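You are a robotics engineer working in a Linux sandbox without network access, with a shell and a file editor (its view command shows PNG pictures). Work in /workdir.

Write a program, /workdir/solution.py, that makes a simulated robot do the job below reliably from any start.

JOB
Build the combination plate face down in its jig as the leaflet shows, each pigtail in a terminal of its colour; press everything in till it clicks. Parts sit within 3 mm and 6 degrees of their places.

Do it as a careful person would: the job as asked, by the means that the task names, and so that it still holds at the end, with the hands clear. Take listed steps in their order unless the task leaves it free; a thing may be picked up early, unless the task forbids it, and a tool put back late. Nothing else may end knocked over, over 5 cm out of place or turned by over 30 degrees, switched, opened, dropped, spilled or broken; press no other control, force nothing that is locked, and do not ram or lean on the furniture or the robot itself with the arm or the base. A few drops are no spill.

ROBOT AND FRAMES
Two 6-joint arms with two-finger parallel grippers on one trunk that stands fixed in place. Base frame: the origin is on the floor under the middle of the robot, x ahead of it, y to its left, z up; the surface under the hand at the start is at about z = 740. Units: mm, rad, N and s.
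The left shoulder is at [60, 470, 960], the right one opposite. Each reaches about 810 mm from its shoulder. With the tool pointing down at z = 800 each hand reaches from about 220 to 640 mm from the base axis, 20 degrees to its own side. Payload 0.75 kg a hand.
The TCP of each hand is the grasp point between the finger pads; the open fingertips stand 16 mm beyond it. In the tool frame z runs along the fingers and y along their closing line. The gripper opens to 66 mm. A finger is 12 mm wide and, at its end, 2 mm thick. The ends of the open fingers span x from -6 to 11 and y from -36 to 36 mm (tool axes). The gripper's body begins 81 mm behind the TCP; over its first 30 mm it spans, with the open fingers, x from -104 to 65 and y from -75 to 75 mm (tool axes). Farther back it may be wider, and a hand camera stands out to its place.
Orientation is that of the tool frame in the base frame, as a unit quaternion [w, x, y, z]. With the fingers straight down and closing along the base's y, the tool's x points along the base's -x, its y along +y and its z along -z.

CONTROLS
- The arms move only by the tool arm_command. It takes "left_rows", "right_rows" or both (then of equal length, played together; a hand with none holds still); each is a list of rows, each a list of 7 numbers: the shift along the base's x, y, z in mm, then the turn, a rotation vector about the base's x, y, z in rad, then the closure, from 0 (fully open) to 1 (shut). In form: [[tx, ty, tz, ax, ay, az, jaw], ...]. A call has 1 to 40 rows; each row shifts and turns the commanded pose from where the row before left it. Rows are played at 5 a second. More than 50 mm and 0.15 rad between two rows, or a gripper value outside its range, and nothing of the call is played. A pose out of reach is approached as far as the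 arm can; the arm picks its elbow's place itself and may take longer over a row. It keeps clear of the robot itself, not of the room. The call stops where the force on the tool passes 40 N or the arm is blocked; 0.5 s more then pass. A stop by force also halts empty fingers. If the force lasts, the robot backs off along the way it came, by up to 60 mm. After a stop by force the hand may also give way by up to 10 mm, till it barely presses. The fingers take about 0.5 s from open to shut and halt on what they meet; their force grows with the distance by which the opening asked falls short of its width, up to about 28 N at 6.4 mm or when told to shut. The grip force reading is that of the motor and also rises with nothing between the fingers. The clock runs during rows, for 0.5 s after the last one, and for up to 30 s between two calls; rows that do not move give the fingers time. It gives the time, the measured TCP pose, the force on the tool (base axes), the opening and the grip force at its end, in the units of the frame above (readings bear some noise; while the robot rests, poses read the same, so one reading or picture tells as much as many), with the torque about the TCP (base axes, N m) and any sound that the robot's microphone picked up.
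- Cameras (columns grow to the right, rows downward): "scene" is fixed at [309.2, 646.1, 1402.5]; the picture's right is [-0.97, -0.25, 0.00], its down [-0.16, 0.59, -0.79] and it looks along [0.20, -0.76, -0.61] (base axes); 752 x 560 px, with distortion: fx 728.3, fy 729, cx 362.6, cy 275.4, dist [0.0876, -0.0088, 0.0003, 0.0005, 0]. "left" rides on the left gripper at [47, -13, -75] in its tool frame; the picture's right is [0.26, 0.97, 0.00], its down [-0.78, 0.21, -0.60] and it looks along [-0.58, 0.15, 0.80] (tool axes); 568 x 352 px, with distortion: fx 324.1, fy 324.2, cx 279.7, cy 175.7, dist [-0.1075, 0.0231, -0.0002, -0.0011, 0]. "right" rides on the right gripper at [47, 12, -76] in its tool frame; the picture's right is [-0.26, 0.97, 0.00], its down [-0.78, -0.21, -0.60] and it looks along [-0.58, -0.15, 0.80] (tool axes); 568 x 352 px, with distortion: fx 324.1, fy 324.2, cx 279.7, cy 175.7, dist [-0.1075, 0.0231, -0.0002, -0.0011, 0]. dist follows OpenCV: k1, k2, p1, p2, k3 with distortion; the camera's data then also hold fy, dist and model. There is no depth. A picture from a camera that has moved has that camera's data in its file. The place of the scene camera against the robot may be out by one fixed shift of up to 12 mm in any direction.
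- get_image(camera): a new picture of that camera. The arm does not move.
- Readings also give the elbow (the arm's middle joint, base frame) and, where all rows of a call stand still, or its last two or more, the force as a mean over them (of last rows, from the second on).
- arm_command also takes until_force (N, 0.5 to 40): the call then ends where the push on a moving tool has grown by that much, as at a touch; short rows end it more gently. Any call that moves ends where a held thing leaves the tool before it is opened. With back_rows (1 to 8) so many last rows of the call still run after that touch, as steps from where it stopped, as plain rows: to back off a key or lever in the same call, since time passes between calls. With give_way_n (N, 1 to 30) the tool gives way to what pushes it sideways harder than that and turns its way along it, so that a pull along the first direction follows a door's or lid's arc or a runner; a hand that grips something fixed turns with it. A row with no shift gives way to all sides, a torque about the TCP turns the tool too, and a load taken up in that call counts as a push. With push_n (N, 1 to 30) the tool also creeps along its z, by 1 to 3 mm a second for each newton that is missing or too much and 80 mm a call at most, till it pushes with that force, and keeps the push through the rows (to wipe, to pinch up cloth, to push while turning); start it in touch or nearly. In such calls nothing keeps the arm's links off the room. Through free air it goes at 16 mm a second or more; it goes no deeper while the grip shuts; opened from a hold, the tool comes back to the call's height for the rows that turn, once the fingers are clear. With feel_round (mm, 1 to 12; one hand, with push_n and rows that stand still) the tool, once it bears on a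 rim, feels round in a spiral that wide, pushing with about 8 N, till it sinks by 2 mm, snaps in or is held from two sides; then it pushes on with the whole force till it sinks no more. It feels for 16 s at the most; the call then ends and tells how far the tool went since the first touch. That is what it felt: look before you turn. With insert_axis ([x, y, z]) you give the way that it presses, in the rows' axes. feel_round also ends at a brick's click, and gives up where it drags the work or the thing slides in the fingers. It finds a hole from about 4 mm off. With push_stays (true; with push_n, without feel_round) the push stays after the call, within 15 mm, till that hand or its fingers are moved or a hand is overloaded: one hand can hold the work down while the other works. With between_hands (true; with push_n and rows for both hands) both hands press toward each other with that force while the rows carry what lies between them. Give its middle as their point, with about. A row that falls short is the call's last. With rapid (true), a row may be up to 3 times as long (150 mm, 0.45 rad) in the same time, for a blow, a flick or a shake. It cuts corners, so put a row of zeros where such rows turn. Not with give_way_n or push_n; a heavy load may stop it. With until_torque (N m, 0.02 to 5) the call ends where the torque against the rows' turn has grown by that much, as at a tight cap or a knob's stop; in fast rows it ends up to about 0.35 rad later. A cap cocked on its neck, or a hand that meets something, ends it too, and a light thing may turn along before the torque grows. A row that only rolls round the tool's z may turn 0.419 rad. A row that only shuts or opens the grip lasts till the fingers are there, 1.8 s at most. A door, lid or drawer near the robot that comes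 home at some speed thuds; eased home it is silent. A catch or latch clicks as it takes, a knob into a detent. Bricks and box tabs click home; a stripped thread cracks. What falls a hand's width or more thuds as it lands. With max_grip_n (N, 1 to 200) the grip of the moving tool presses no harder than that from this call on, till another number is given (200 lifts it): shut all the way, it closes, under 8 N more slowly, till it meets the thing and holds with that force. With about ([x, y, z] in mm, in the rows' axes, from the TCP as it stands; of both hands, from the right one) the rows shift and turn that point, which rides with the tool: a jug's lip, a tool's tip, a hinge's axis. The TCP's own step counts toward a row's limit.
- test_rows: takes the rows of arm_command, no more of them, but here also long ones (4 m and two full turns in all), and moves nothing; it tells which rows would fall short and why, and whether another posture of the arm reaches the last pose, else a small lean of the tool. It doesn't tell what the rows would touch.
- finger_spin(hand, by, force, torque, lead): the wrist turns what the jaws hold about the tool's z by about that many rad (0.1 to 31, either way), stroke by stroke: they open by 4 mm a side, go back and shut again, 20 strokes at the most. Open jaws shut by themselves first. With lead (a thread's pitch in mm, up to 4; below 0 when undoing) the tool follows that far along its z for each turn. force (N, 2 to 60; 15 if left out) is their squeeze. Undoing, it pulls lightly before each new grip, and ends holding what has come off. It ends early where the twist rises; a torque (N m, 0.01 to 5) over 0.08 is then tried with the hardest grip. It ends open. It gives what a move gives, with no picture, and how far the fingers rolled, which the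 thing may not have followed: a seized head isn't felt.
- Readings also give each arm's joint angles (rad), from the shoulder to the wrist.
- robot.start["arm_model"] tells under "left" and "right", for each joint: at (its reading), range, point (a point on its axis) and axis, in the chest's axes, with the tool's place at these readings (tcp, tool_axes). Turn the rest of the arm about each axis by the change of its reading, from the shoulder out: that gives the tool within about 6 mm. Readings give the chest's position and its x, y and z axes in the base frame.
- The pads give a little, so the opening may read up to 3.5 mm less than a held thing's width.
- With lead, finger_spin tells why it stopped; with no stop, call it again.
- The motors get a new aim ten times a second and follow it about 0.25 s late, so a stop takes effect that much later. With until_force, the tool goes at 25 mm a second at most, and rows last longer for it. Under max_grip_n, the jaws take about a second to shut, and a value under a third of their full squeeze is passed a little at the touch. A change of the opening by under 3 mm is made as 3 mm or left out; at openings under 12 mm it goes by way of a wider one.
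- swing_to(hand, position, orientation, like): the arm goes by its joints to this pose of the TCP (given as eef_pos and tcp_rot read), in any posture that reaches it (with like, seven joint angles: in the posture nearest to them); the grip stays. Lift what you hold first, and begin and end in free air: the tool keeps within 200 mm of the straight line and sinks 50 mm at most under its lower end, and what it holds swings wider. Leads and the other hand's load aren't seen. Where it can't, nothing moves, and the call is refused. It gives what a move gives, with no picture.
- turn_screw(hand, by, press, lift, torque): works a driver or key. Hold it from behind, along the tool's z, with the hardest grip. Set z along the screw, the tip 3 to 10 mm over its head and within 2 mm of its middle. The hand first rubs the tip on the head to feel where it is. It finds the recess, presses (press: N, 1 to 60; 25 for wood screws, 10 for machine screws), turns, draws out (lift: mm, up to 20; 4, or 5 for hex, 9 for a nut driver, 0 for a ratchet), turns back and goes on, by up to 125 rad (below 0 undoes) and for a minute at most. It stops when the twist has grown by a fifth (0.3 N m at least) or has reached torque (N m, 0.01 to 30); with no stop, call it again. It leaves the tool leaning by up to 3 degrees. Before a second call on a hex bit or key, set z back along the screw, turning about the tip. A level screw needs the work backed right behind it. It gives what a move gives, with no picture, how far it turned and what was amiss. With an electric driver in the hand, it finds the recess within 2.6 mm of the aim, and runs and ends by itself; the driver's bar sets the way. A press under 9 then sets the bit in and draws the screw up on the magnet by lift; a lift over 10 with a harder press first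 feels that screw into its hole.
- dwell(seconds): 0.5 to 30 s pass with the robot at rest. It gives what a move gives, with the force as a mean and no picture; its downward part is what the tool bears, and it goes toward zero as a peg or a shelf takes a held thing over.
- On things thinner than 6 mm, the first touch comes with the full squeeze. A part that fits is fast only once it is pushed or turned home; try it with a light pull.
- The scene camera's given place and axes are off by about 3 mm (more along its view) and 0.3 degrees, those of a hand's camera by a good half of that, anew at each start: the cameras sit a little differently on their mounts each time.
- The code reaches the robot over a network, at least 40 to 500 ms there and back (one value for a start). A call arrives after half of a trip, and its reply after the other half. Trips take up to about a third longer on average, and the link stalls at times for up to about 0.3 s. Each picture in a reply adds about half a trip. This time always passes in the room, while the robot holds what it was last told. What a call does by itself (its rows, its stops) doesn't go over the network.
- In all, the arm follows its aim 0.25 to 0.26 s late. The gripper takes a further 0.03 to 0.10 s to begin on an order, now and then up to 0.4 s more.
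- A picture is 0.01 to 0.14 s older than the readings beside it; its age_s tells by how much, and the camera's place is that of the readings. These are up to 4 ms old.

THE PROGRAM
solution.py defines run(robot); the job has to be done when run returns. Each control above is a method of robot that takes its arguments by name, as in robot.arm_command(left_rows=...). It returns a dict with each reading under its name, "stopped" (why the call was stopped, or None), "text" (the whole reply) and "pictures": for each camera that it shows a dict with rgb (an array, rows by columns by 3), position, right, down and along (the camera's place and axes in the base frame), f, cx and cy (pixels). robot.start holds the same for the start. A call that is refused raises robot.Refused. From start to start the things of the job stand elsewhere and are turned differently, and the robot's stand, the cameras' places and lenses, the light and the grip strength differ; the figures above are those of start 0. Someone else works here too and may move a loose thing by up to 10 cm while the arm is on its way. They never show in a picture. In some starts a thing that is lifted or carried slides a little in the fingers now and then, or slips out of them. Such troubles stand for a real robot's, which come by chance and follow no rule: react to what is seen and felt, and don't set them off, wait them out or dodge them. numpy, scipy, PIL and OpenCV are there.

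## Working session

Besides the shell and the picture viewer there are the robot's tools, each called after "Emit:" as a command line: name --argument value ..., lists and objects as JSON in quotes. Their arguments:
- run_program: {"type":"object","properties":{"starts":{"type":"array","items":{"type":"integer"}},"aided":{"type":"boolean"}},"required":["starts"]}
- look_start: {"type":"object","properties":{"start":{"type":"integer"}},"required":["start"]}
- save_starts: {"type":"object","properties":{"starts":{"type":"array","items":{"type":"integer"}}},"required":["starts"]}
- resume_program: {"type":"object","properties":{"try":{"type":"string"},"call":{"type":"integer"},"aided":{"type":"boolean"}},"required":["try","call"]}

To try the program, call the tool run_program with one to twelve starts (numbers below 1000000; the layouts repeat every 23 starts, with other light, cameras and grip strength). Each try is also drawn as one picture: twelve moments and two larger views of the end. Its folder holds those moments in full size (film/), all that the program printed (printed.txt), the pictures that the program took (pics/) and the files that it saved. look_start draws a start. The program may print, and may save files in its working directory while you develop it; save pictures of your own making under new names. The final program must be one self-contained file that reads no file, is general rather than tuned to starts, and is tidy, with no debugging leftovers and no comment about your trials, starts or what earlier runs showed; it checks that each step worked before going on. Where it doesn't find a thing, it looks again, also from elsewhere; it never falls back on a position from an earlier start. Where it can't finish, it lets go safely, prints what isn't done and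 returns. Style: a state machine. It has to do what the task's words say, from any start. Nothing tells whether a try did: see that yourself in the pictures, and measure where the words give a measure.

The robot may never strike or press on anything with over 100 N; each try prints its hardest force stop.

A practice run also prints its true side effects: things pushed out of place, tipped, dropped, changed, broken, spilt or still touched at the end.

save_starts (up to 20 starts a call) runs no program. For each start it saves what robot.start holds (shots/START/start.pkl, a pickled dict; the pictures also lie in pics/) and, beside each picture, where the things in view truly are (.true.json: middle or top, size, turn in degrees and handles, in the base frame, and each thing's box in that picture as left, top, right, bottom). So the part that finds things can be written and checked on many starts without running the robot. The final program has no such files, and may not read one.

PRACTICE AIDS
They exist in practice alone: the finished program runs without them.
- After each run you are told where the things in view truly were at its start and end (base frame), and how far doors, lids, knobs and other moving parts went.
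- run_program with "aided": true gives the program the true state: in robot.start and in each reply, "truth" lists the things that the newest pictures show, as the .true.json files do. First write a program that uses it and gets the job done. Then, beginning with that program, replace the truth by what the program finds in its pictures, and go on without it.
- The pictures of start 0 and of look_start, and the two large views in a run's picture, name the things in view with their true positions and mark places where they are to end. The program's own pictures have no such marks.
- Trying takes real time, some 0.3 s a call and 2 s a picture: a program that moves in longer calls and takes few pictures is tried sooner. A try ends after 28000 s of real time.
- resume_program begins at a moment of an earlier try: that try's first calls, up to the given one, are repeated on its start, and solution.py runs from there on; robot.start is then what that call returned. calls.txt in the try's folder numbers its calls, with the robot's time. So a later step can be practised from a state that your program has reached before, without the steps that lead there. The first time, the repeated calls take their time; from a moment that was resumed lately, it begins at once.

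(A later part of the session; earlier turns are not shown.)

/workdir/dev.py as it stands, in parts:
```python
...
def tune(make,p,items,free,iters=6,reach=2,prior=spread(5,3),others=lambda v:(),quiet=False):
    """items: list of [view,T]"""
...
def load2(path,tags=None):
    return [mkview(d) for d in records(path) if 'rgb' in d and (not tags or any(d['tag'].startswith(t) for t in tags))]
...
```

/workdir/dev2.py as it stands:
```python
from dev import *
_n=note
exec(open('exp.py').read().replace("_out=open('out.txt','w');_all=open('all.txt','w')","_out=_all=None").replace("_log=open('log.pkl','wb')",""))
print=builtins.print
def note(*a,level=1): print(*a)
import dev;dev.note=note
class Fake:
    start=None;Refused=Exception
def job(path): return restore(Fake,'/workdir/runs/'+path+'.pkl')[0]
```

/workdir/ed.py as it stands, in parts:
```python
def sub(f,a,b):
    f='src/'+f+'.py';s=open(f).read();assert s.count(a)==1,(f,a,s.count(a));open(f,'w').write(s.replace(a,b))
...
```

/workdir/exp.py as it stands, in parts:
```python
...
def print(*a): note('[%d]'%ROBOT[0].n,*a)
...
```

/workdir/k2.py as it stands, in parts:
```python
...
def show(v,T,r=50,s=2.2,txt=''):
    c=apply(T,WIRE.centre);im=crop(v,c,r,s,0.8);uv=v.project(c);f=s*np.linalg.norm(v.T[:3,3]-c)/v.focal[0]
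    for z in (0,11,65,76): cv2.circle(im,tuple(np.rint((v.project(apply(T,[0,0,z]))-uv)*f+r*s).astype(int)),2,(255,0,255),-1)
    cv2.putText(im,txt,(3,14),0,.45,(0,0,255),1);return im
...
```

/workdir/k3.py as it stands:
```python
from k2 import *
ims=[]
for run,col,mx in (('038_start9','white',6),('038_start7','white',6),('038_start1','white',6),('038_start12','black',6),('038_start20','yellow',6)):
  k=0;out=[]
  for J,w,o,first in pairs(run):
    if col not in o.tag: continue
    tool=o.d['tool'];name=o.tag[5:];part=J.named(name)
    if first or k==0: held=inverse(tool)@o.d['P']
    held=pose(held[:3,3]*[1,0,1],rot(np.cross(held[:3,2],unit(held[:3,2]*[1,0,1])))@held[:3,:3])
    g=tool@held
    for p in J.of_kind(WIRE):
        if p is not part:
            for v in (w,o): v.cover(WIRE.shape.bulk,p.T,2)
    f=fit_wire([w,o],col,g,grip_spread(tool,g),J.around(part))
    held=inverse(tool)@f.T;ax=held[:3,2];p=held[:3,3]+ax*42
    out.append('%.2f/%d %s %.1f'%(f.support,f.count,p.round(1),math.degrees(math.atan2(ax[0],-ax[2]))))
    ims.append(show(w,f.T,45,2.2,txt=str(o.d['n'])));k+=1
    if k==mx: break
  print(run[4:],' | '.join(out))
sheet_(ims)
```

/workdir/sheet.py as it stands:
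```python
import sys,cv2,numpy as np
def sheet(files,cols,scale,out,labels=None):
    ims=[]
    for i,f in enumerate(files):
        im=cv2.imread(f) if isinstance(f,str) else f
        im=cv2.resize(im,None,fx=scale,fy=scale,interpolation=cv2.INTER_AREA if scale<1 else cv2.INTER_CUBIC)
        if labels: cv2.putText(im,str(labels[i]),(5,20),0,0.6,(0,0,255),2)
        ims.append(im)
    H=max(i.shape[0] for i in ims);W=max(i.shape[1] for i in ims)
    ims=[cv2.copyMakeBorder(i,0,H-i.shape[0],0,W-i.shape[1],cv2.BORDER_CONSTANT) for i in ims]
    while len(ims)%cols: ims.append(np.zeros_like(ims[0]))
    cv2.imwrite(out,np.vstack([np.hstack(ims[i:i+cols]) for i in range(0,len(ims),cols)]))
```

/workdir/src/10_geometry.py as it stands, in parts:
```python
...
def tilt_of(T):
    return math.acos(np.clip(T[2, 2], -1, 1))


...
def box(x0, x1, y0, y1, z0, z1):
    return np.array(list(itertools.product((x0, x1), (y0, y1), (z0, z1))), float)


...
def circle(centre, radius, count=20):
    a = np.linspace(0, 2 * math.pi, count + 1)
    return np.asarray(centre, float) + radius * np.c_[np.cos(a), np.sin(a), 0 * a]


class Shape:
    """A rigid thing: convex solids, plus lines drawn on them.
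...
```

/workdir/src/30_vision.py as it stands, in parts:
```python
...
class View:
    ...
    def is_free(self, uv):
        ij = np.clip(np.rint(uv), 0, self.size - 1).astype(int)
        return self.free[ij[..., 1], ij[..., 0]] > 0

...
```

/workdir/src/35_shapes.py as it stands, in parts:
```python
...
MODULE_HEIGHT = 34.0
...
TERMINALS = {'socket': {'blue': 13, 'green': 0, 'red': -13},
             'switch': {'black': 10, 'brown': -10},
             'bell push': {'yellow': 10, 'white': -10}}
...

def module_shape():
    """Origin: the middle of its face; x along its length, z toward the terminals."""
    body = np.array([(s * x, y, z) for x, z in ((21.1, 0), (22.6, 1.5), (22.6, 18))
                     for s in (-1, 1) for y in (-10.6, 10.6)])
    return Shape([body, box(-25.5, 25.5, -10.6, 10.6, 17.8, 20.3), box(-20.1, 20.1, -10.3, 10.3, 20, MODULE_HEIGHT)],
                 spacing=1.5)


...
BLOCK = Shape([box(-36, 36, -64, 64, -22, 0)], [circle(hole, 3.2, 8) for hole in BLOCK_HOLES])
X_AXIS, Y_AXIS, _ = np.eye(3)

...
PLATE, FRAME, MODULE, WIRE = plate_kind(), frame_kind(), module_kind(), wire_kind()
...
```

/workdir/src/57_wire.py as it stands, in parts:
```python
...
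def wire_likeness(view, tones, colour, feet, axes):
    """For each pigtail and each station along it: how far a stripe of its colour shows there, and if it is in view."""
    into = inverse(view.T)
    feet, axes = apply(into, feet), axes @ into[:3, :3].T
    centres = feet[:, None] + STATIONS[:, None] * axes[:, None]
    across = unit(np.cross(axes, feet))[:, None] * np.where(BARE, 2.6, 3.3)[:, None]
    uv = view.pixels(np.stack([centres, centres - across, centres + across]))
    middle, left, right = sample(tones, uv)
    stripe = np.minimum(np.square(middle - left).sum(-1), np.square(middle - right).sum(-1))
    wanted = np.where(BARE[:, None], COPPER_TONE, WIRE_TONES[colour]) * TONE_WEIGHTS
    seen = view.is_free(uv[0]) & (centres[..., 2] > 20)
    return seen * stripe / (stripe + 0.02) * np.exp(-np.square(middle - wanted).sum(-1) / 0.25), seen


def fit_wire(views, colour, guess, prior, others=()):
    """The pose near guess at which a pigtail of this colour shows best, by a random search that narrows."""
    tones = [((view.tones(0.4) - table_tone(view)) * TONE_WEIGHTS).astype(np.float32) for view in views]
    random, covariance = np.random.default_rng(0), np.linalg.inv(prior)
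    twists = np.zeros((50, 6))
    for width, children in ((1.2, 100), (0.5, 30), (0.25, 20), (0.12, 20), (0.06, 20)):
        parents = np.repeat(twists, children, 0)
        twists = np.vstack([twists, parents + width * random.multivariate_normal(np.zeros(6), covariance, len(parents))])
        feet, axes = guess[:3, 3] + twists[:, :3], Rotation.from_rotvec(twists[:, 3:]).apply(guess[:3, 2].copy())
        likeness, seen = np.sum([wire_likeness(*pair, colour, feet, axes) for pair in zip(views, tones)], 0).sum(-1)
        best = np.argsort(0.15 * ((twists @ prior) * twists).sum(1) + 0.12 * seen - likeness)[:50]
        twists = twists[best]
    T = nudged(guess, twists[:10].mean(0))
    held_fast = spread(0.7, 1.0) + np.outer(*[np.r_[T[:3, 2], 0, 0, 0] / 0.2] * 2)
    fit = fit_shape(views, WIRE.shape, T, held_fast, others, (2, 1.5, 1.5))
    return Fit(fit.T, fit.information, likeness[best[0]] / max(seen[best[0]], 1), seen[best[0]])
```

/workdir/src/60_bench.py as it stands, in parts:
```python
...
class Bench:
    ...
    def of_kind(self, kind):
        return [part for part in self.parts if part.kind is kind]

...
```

View /workdir/o.png

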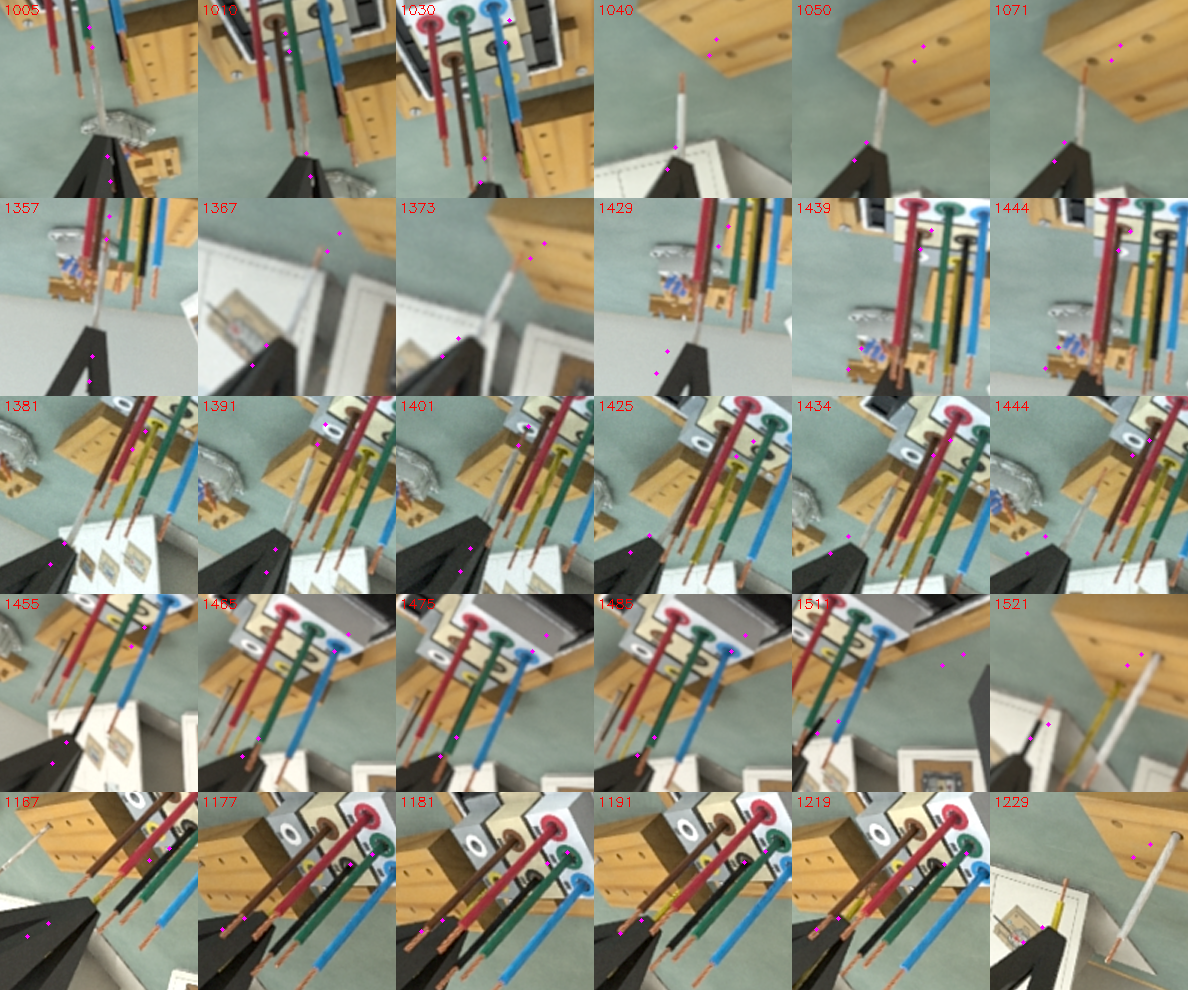

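```bash
cd /workdir; cat ed.py; python - <<'E'
from ed import *
sub('57_wire',"""    seen = view.is_free(uv[0]) & (centres[..., 2] > 20)
""","""    seen = view.is_free(uv[0]) * (centres[..., 2] > 20) * np.linalg.norm(np.gradient(uv[0], axis=1), axis=-1) / 3
""")
sub('57_wire','''"""For each pigtail and each station along it: how far a stripe of its colour shows there, and if it is in view."""''','''"""For each station of each pigtail: how much of a stripe of its colour shows there, and how much could show."""''')
sub('57_wire',"best = np.argsort(0.15 * ((twists @ prior) * twists).sum(1) + 0.12 * seen - likeness)[:50]","strain = ((twists @ prior) * twists).sum(1)\n        best = np.argsort(np.sqrt(strain) + 0.15 * strain + 0.15 * seen - likeness)[:50]")
E
python k3.py
```

```text
def sub(f,a,b):
    f='src/'+f+'.py';s=open(f).read();assert s.count(a)==1,(f,a,s.count(a));open(f,'w').write(s.replace(a,b))
def cut(f,a,b,new=''):
    f='src/'+f+'.py';s=open(f).read();assert s.count(a)==1,(f,a,s.count(a));i=s.index(a);j=s.index(b,i) if b else len(s);open(f,'w').write(s[:i]+new+s[j:])
start9 0.50/43 [ 6.9 -0.2 25.3] -27.4 | 0.52/42 [ 8.9  0.2 22.2] -28.2 | 0.47/39 [12.6  1.1 23. ] -30.7 | 0.60/37 [ 7.   0.3 21.4] -16.3 | 0.66/35 [ 6.5  0.2 20.7] -17.2 | 0.71/34 [ 6.2  0.2 17.9] -19.5
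start7 0.46/39 [ 5.2  1.8 25.4] -11.3 | 0.53/31 [ 4.7 -0.4 24.8] -10.2 | 0.63/30 [ 5.6 -0.2 23.8] -10.2 | 0.44/48 [12.6 -0.2 24. ] -8.2 | 0.46/45 [10.2  0.6 27.4] -7.5 | 0.53/43 [ 8.1 -1.2 30.3] -7.5
start1 0.62/28 [ 7.8  0.3 27.2] -16.8 | 0.63/45 [ 7.1  0.4 24.8] -18.9 | 0.62/46 [ 7.3  0.3 24.2] -19.9 | 0.46/29 [ 5.5  0.3 24.2] -16.2 | 0.63/37 [ 4.7  0.3 21.1] -14.0 | 0.54/38 [ 4.4  0.2 20.1] -13.2
start12 0.61/29 [ 7.2  0.4 21.4] -26.0 | 0.61/33 [ 7.8  0.5 19.3] -28.0 | 0.59/39 [ 8.1  0.5 19.9] -27.4 | 0.56/41 [ 8.3  0.5 20.6] -27.4 | 0.24/23 [ 4.5  0.4 20.9] -21.4 | 0.26/26 [-2.4 -0.8 20. ] -12.4
start20 0.85/17 [0.3 0.1 5.5] -23.8 | 0.85/16 [-0.4  0.2  5.7] -22.9 | 0.63/25 [-0.4  0.2  4.2] -26.1 | 0.69/27 [-1.5  0.   5.5] -25.5 | 0.82/24 [-2.5 -0.1  1.4] -26.9 | 0.75/25 [-2.1  0.2  1. ] -25.1
```

View /workdir/o.png

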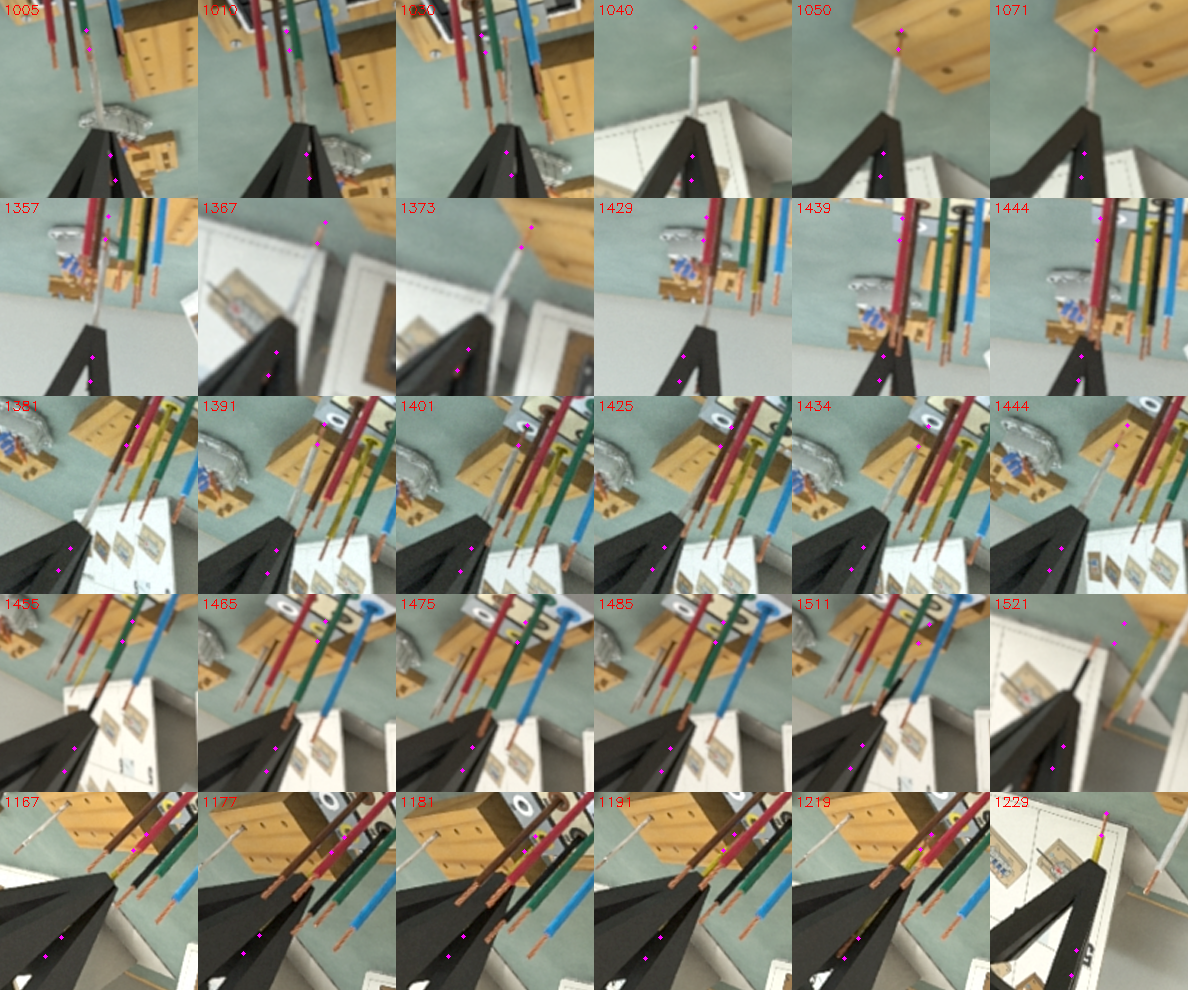

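```bash
cd /workdir; python - <<'E'
from ed import *
sub('35_shapes','''def module_shape():
    """Origin: the middle of its face; x along its length, z toward the terminals."""''','''def module_shape(terminals=()):
    """Origin: the middle of its face; x along its length, z toward the terminals."""''')
sub('35_shapes','''MODULE_HEIGHT)],
                 spacing=1.5)''','''MODULE_HEIGHT)],
                 [circle((x, 0, MODULE_HEIGHT), radius, 16) for x in terminals for radius in (3.2, 5.8)], 1.5)''')
sub('35_shapes',"X_AXIS, Y_AXIS, _ = np.eye(3)","NAMED_MODULES = {name: module_shape(terminals.values()) for name, terminals in TERMINALS.items()}\nX_AXIS, Y_AXIS, _ = np.eye(3)")
sub('57_wire',"np.sqrt(strain) + 0.15 * strain","np.sqrt(strain) + 0.05 * strain")
sub('57_wire',"((1.2, 100), (0.5, 30), (0.25, 20), (0.12, 20), (0.06, 20))","((1.5, 120), (0.8, 40), (0.4, 20), (0.2, 20), (0.1, 20), (0.05, 10))")
E
cat > k4.py <<'E'
from dev import *
for name in TERMINALS:
    items=[]
    for s in (1,3,7,9,12,20):
        vs=[v for v in load2('runs/038_start%d/log.pkl'%s,['locate '+name,'hover '+name]) if tilt_of(v.d['P'])<.1][:4]
        items+=[[v,v.d['P']] for v in vs]
    def make(ro,ri,zt,x1,y0,w,l):
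        body = np.array([(s * x, y, z) for x, z in ((21.1, 0), (22.6, 1.5), (22.6, 18)) for s in (-1, 1) for y in (-10.6, 10.6)])
        return Shape([body, box(-25.5, 25.5, -10.6, 10.6, 17.8, 20.3), box(-l,l,-w,w, 20, MODULE_HEIGHT)],[circle((x*x1/max(TERMINALS[name].values()),y0,34+zt),r,16) for x in TERMINALS[name].values() for r in (ro,ri)],1.5)
    print(name,len(items),end=' ');tune(make,dict(ro=5.8,ri=3.2,zt=0,x1=max(TERMINALS[name].values()),y0=0,w=10.3,l=20.1),items,['ro','ri','zt','x1','y0','w','l'],4)
E
python k4.py
```

```text
socket 24 support 0.838 ro=5.78(0.01), ri=3.38(0.02), zt=0.09(0.03), x1=13.00(0.02), y0=0.05(0.02), w=10.51(0.02), l=20.09(0.03)
switch 22 support 0.807 ro=5.79(0.01), ri=3.54(0.02), zt=0.05(0.04), x1=10.00(0.02), y0=0.03(0.02), w=10.52(0.02), l=20.09(0.03)
bell push 17 support 0.737 ro=5.89(0.02), ri=3.17(0.02), zt=0.24(0.04), x1=10.03(0.02), y0=-0.01(0.02), w=10.51(0.02), l=20.12(0.03)
```

```bash
cd /workdir; sed -i 's/for radius in (3.2, 5.8)/for radius in (3.35, 5.8)/; s/box(-20.1, 20.1, -10.3, 10.3, 20/box(-20.1, 20.1, -10.5, 10.5, 20/' src/35_shapes.py; for s in 1 7 12; do grep -B4 "stopped on its way" runs/038_start$s/out.txt | cut -c1-230; done; grep -h "^      ([0-9]" runs/03[6-8]*/out.txt | sed 's/^ *([0-9]* //; s/row [0-9]*/row/' | cut -c1-110 | sort | uniq -c; grep -n "def best_places" -A22 src/32_colours.py
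```

```text
  take miss 0.4 left -1.7 [-0.6 0.2 -1.7 | -0.3 0.4 0.2]
  take miss 0.3 left 0.3 [-1.2 0.5 0.3 | -0.1 -0.5 -0.1]
    width 2.1 of 3.5
      (936 arm_command: stopped in row 4 (right hand): the force on the tool passed its limit at 40 N (the readings are from after the stop); the commanded pose is now the measured one / None)
[936] Trouble: the right arm was stopped on its way: stopped in row 4 (right hand): the force on the tool passed its limit at 40 N (the readings are from after the stop); the commanded pose is now the measured one
  hover 0.87 n200 [-0.1 0.1 -0.7 | -0.1 0.1 0.1]
  take miss 0.5 left -0.9 [-0.5 0.0 -0.9 | 0.1 -0.3 -0.1]
    width 38.9 of 40
      (345 arm_command: stopped in row 6 (right hand): the held thing left the tool; the commanded pose is now the measured one / None)
[345] Trouble: the right arm was stopped on its way: stopped in row 6 (right hand): the held thing left the tool; the commanded pose is now the measured one
  hover 0.85 n62 [0.3 0.9 -0.0 | 0.0 0.0 -0.0]
  take miss 0.5 left -0.0 [-0.6 0.5 -0.0 | -0.1 0.6 -0.0]
    width 2.3 of 3.5
      (1581 arm_command: stopped in row 5 (right hand): the force on the tool passed its limit at 40 N (the readings are from after the stop); the commanded pose is now the measured one / None)
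[1581] Trouble: the right arm was stopped on its way: stopped in row 5 (right hand): the force on the tool passed its limit at 40 N (the readings are from after the stop); the commanded pose is now the measured one
     74 arm_command: None / snap)
     13 arm_command: stopped in row (right hand): the force on the tool passed its limit at 40 N (the readings are fro
      1 arm_command: stopped in row (right hand): the force on the tool passed its limit at 41 N (the readings are fro
      1 arm_command: stopped in row (right hand): the force on the tool passed its limit at 42 N (the readings are fro
      1 arm_command: stopped in row (right hand): the force on the tool passed its limit at 45 N (the readings are fro
      1 arm_command: stopped in row (right hand): the held thing left the tool; the commanded pose is now the measured
57:def best_places(evidence, layers, yaws, count, apart=40):
58-    """Where nested rectangles match a map best: (score, pose on the table), best first."""
59-    scores = np.array([cv2.filter2D(evidence, -1, rectangles(layers, yaw), borderType=cv2.BORDER_CONSTANT)
60-                       for yaw in yaws])
61-    best, places = np.where(WORK_AREA, scores.max(0), -np.inf), []
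62-    for _ in range(count):
63-        i, j = np.unravel_index(np.argmax(best), best.shape)
64-        places.append((best[i, j], pose([*GRID[i, j], TABLE_Z], rot_z(yaws[np.argmax(scores[:, i, j])]))))
65-        best[np.linalg.norm(GRID - GRID[i, j], axis=-1) < apart] = -np.inf
66-    return places
```

```bash
cd /workdir; grep -B2 "^      ([0-9].*force on" runs/03[6-8]*/all.txt | grep -v "^--" | sed 's/runs.//; s/.all.txt//; s/arm_command: stopped in//; s/(right hand).*//' | cut -c1-95 | paste - - - | sed 's/\t[0-9a-z_]*[-:] */ >> /g' | cut -c1-200; sed -n 930,938p runs/038_start1/calls.txt;  sed -n 1576,1582p runs/038_start12/calls.txt; cat > q.py <<'E'
from dev2 import *
for p in ('038_start1/ck','038_start12/ck'):
    import os
    n=min(int(f[2:-4]) for f in os.listdir('runs/'+p[:-3]) if f.startswith('ck') and int(f[2:-4])>=(936 if '1/' in p else 1581))
    J=job(p+str(n));print(n,J.jig[:3,3],J.block[:3,3],[(q.name,q.T[:3,3].round()) for q in J.of_kind(WIRE)][:4])
E
python q.py
```

```text
036_start0-    press 22 [-0.1 3.2 1.7 | 1.5 1.7 0.7] 20.5 [] >> press 26 [-0.1 2.9 0.1 | 1.5 1.7 0.8] 23.0 [] >> (345  row 4 
036_start0-    press 26 [-0.0 0.7 -2.5 | 4.1 0.8 0.2] 24.3 [] >> press 30 [0.1 0.7 -3.0 | 4.2 0.8 0.2] 32.6 [] >> (392  row 4 
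036_start0-    press 26 [-0.7 -0.1 -0.2 | 4.5 -0.8 0.9] 23.6 [] >> press 30 [-0.5 -0.0 -0.3 | 4.7 -0.7 0.7] 30.3 [] >> (438  row 4 
036_start0-    press 30 [-0.5 -2.1 0.1 | 0.3 -0.8 -0.6] 26.2 [] >> press 34 [-0.5 -2.1 -0.0 | 0.4 -0.8 -0.7] 31.3 [] >> (476  row 4 
036_start0-    press 26 [-0.8 -0.6 -0.7 | 0.6 0.1 0.2] 27.3 [] >> press 30 [-0.8 -0.5 -0.8 | 0.8 0.2 0.1] 27.4 [] >> (502  row 3 
036_start0-    press 26 [-0.8 -0.4 -1.6 | 0.8 -0.0 -0.3] 29.4 [] >> press 30 [-0.6 -0.4 -1.8 | 1.0 -0.1 -0.3] 31.6 [] >> (530  row 4 
036_start0-    press 26 [-0.3 -0.2 -1.0 | -0.0 -0.7 -0.6] 31.3 [] >> press 30 [-0.3 -0.2 -1.0 | -0.0 -0.7 -0.6] 32.9 [] >> (571  row 4 
036_start3-    press 26 [-0.8 1.7 -0.4 | 3.3 0.2 -0.1] 28.0 [] >> press 30 [-0.6 1.9 -0.8 | 3.3 0.0 -0.2] 32.8 [] >> (466  row 4 
036_start3-    press 22 [-0.7 -0.9 0.4 | 0.4 -0.0 -0.1] 26.6 [] >> press 26 [-0.9 -1.1 0.5 | 0.4 -0.0 -0.1] 28.9 [] >> (501  row 4 
036_start3-    press 22 [-1.0 -1.1 0.3 | 0.9 -0.0 0.1] 32.2 [] >> press 26 [-1.0 -1.1 0.4 | 0.9 -0.0 0.1] 32.7 [] >> (541  row 4 
036_start3-  take miss 0.3 left -0.4 [-0.9 1.1 -0.5 | 0.5 1.1 0.0] >> width 44.8 of 45 >> (1031  row 3 
038_start0-    press 22 [-0.4 0.0 3.2 | 0.5 1.2 0.9] 17.9 [] >> press 26 [-0.4 -0.0 3.1 | 0.5 1.2 0.9] 19.2 [] >> (342  row 4 
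038_start1-  take miss 0.3 left 0.3 [-1.2 0.5 0.3 | -0.1 -0.5 -0.1] >> width 2.1 of 3.5 >> (936  row 4 
038_start1-    press 15 [-15.3 -13.6 -94.7 | -3.0 3.7 0.0] 1.8 [] >> press 17 [-14.2 -12.8 -110.6 | -2.7 3.5 -0.0] 20.2 [] >> (1553  row 4 
038_start12-    press 30 [0.5 1.9 2.2 | 7.9 -2.4 -0.2] 29.5 [] >> press 34 [0.6 1.8 2.2 | 7.9 -2.5 -0.2] 32.1 [] >> (896  row 4 
038_start12-  take miss 0.5 left -0.0 [-0.6 0.5 -0.0 | -0.1 0.6 -0.0] >> width 2.3 of 3.5 >> (1581  row 5 
930 1662.4 s arm_command
931 1663.7 s arm_command
932 1665.1 s arm_command
933 1666.4 s arm_command
934 1668.0 s arm_command
935 1670.1 s arm_command
936 1671.7 s arm_command
937 1672.8 s arm_command
938 1675.0 s arm_command
1576 2710.7 s arm_command
1577 2712.0 s arm_command
1578 2713.4 s arm_command
1579 2715.0 s arm_command
1580 2717.2 s arm_command
1581 2718.8 s arm_command
1582 2720.0 s arm_command
959 [545.53 -32.63 757.52] [ 584.44 -217.83  762.56] [('blue pigtail', array([ 566., -265.,  752.])), ('green pigtail', array([ 603., -202.,  750.])), ('black pigtail', array([ 602., -234.,  750.])), ('yellow pigtail', array([ 602., -266.,  751.]))]
1613 [540.18 -24.15 757.45] [ 582.44 -208.7   762.64] [('blue pigtail', array([555.,   0., 780.])), ('green pigtail', array([542.,   0., 780.])), ('black pigtail', array([ 566., -256.,  753.])), ('yellow pigtail', array([ 601., -255.,  750.]))]
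```

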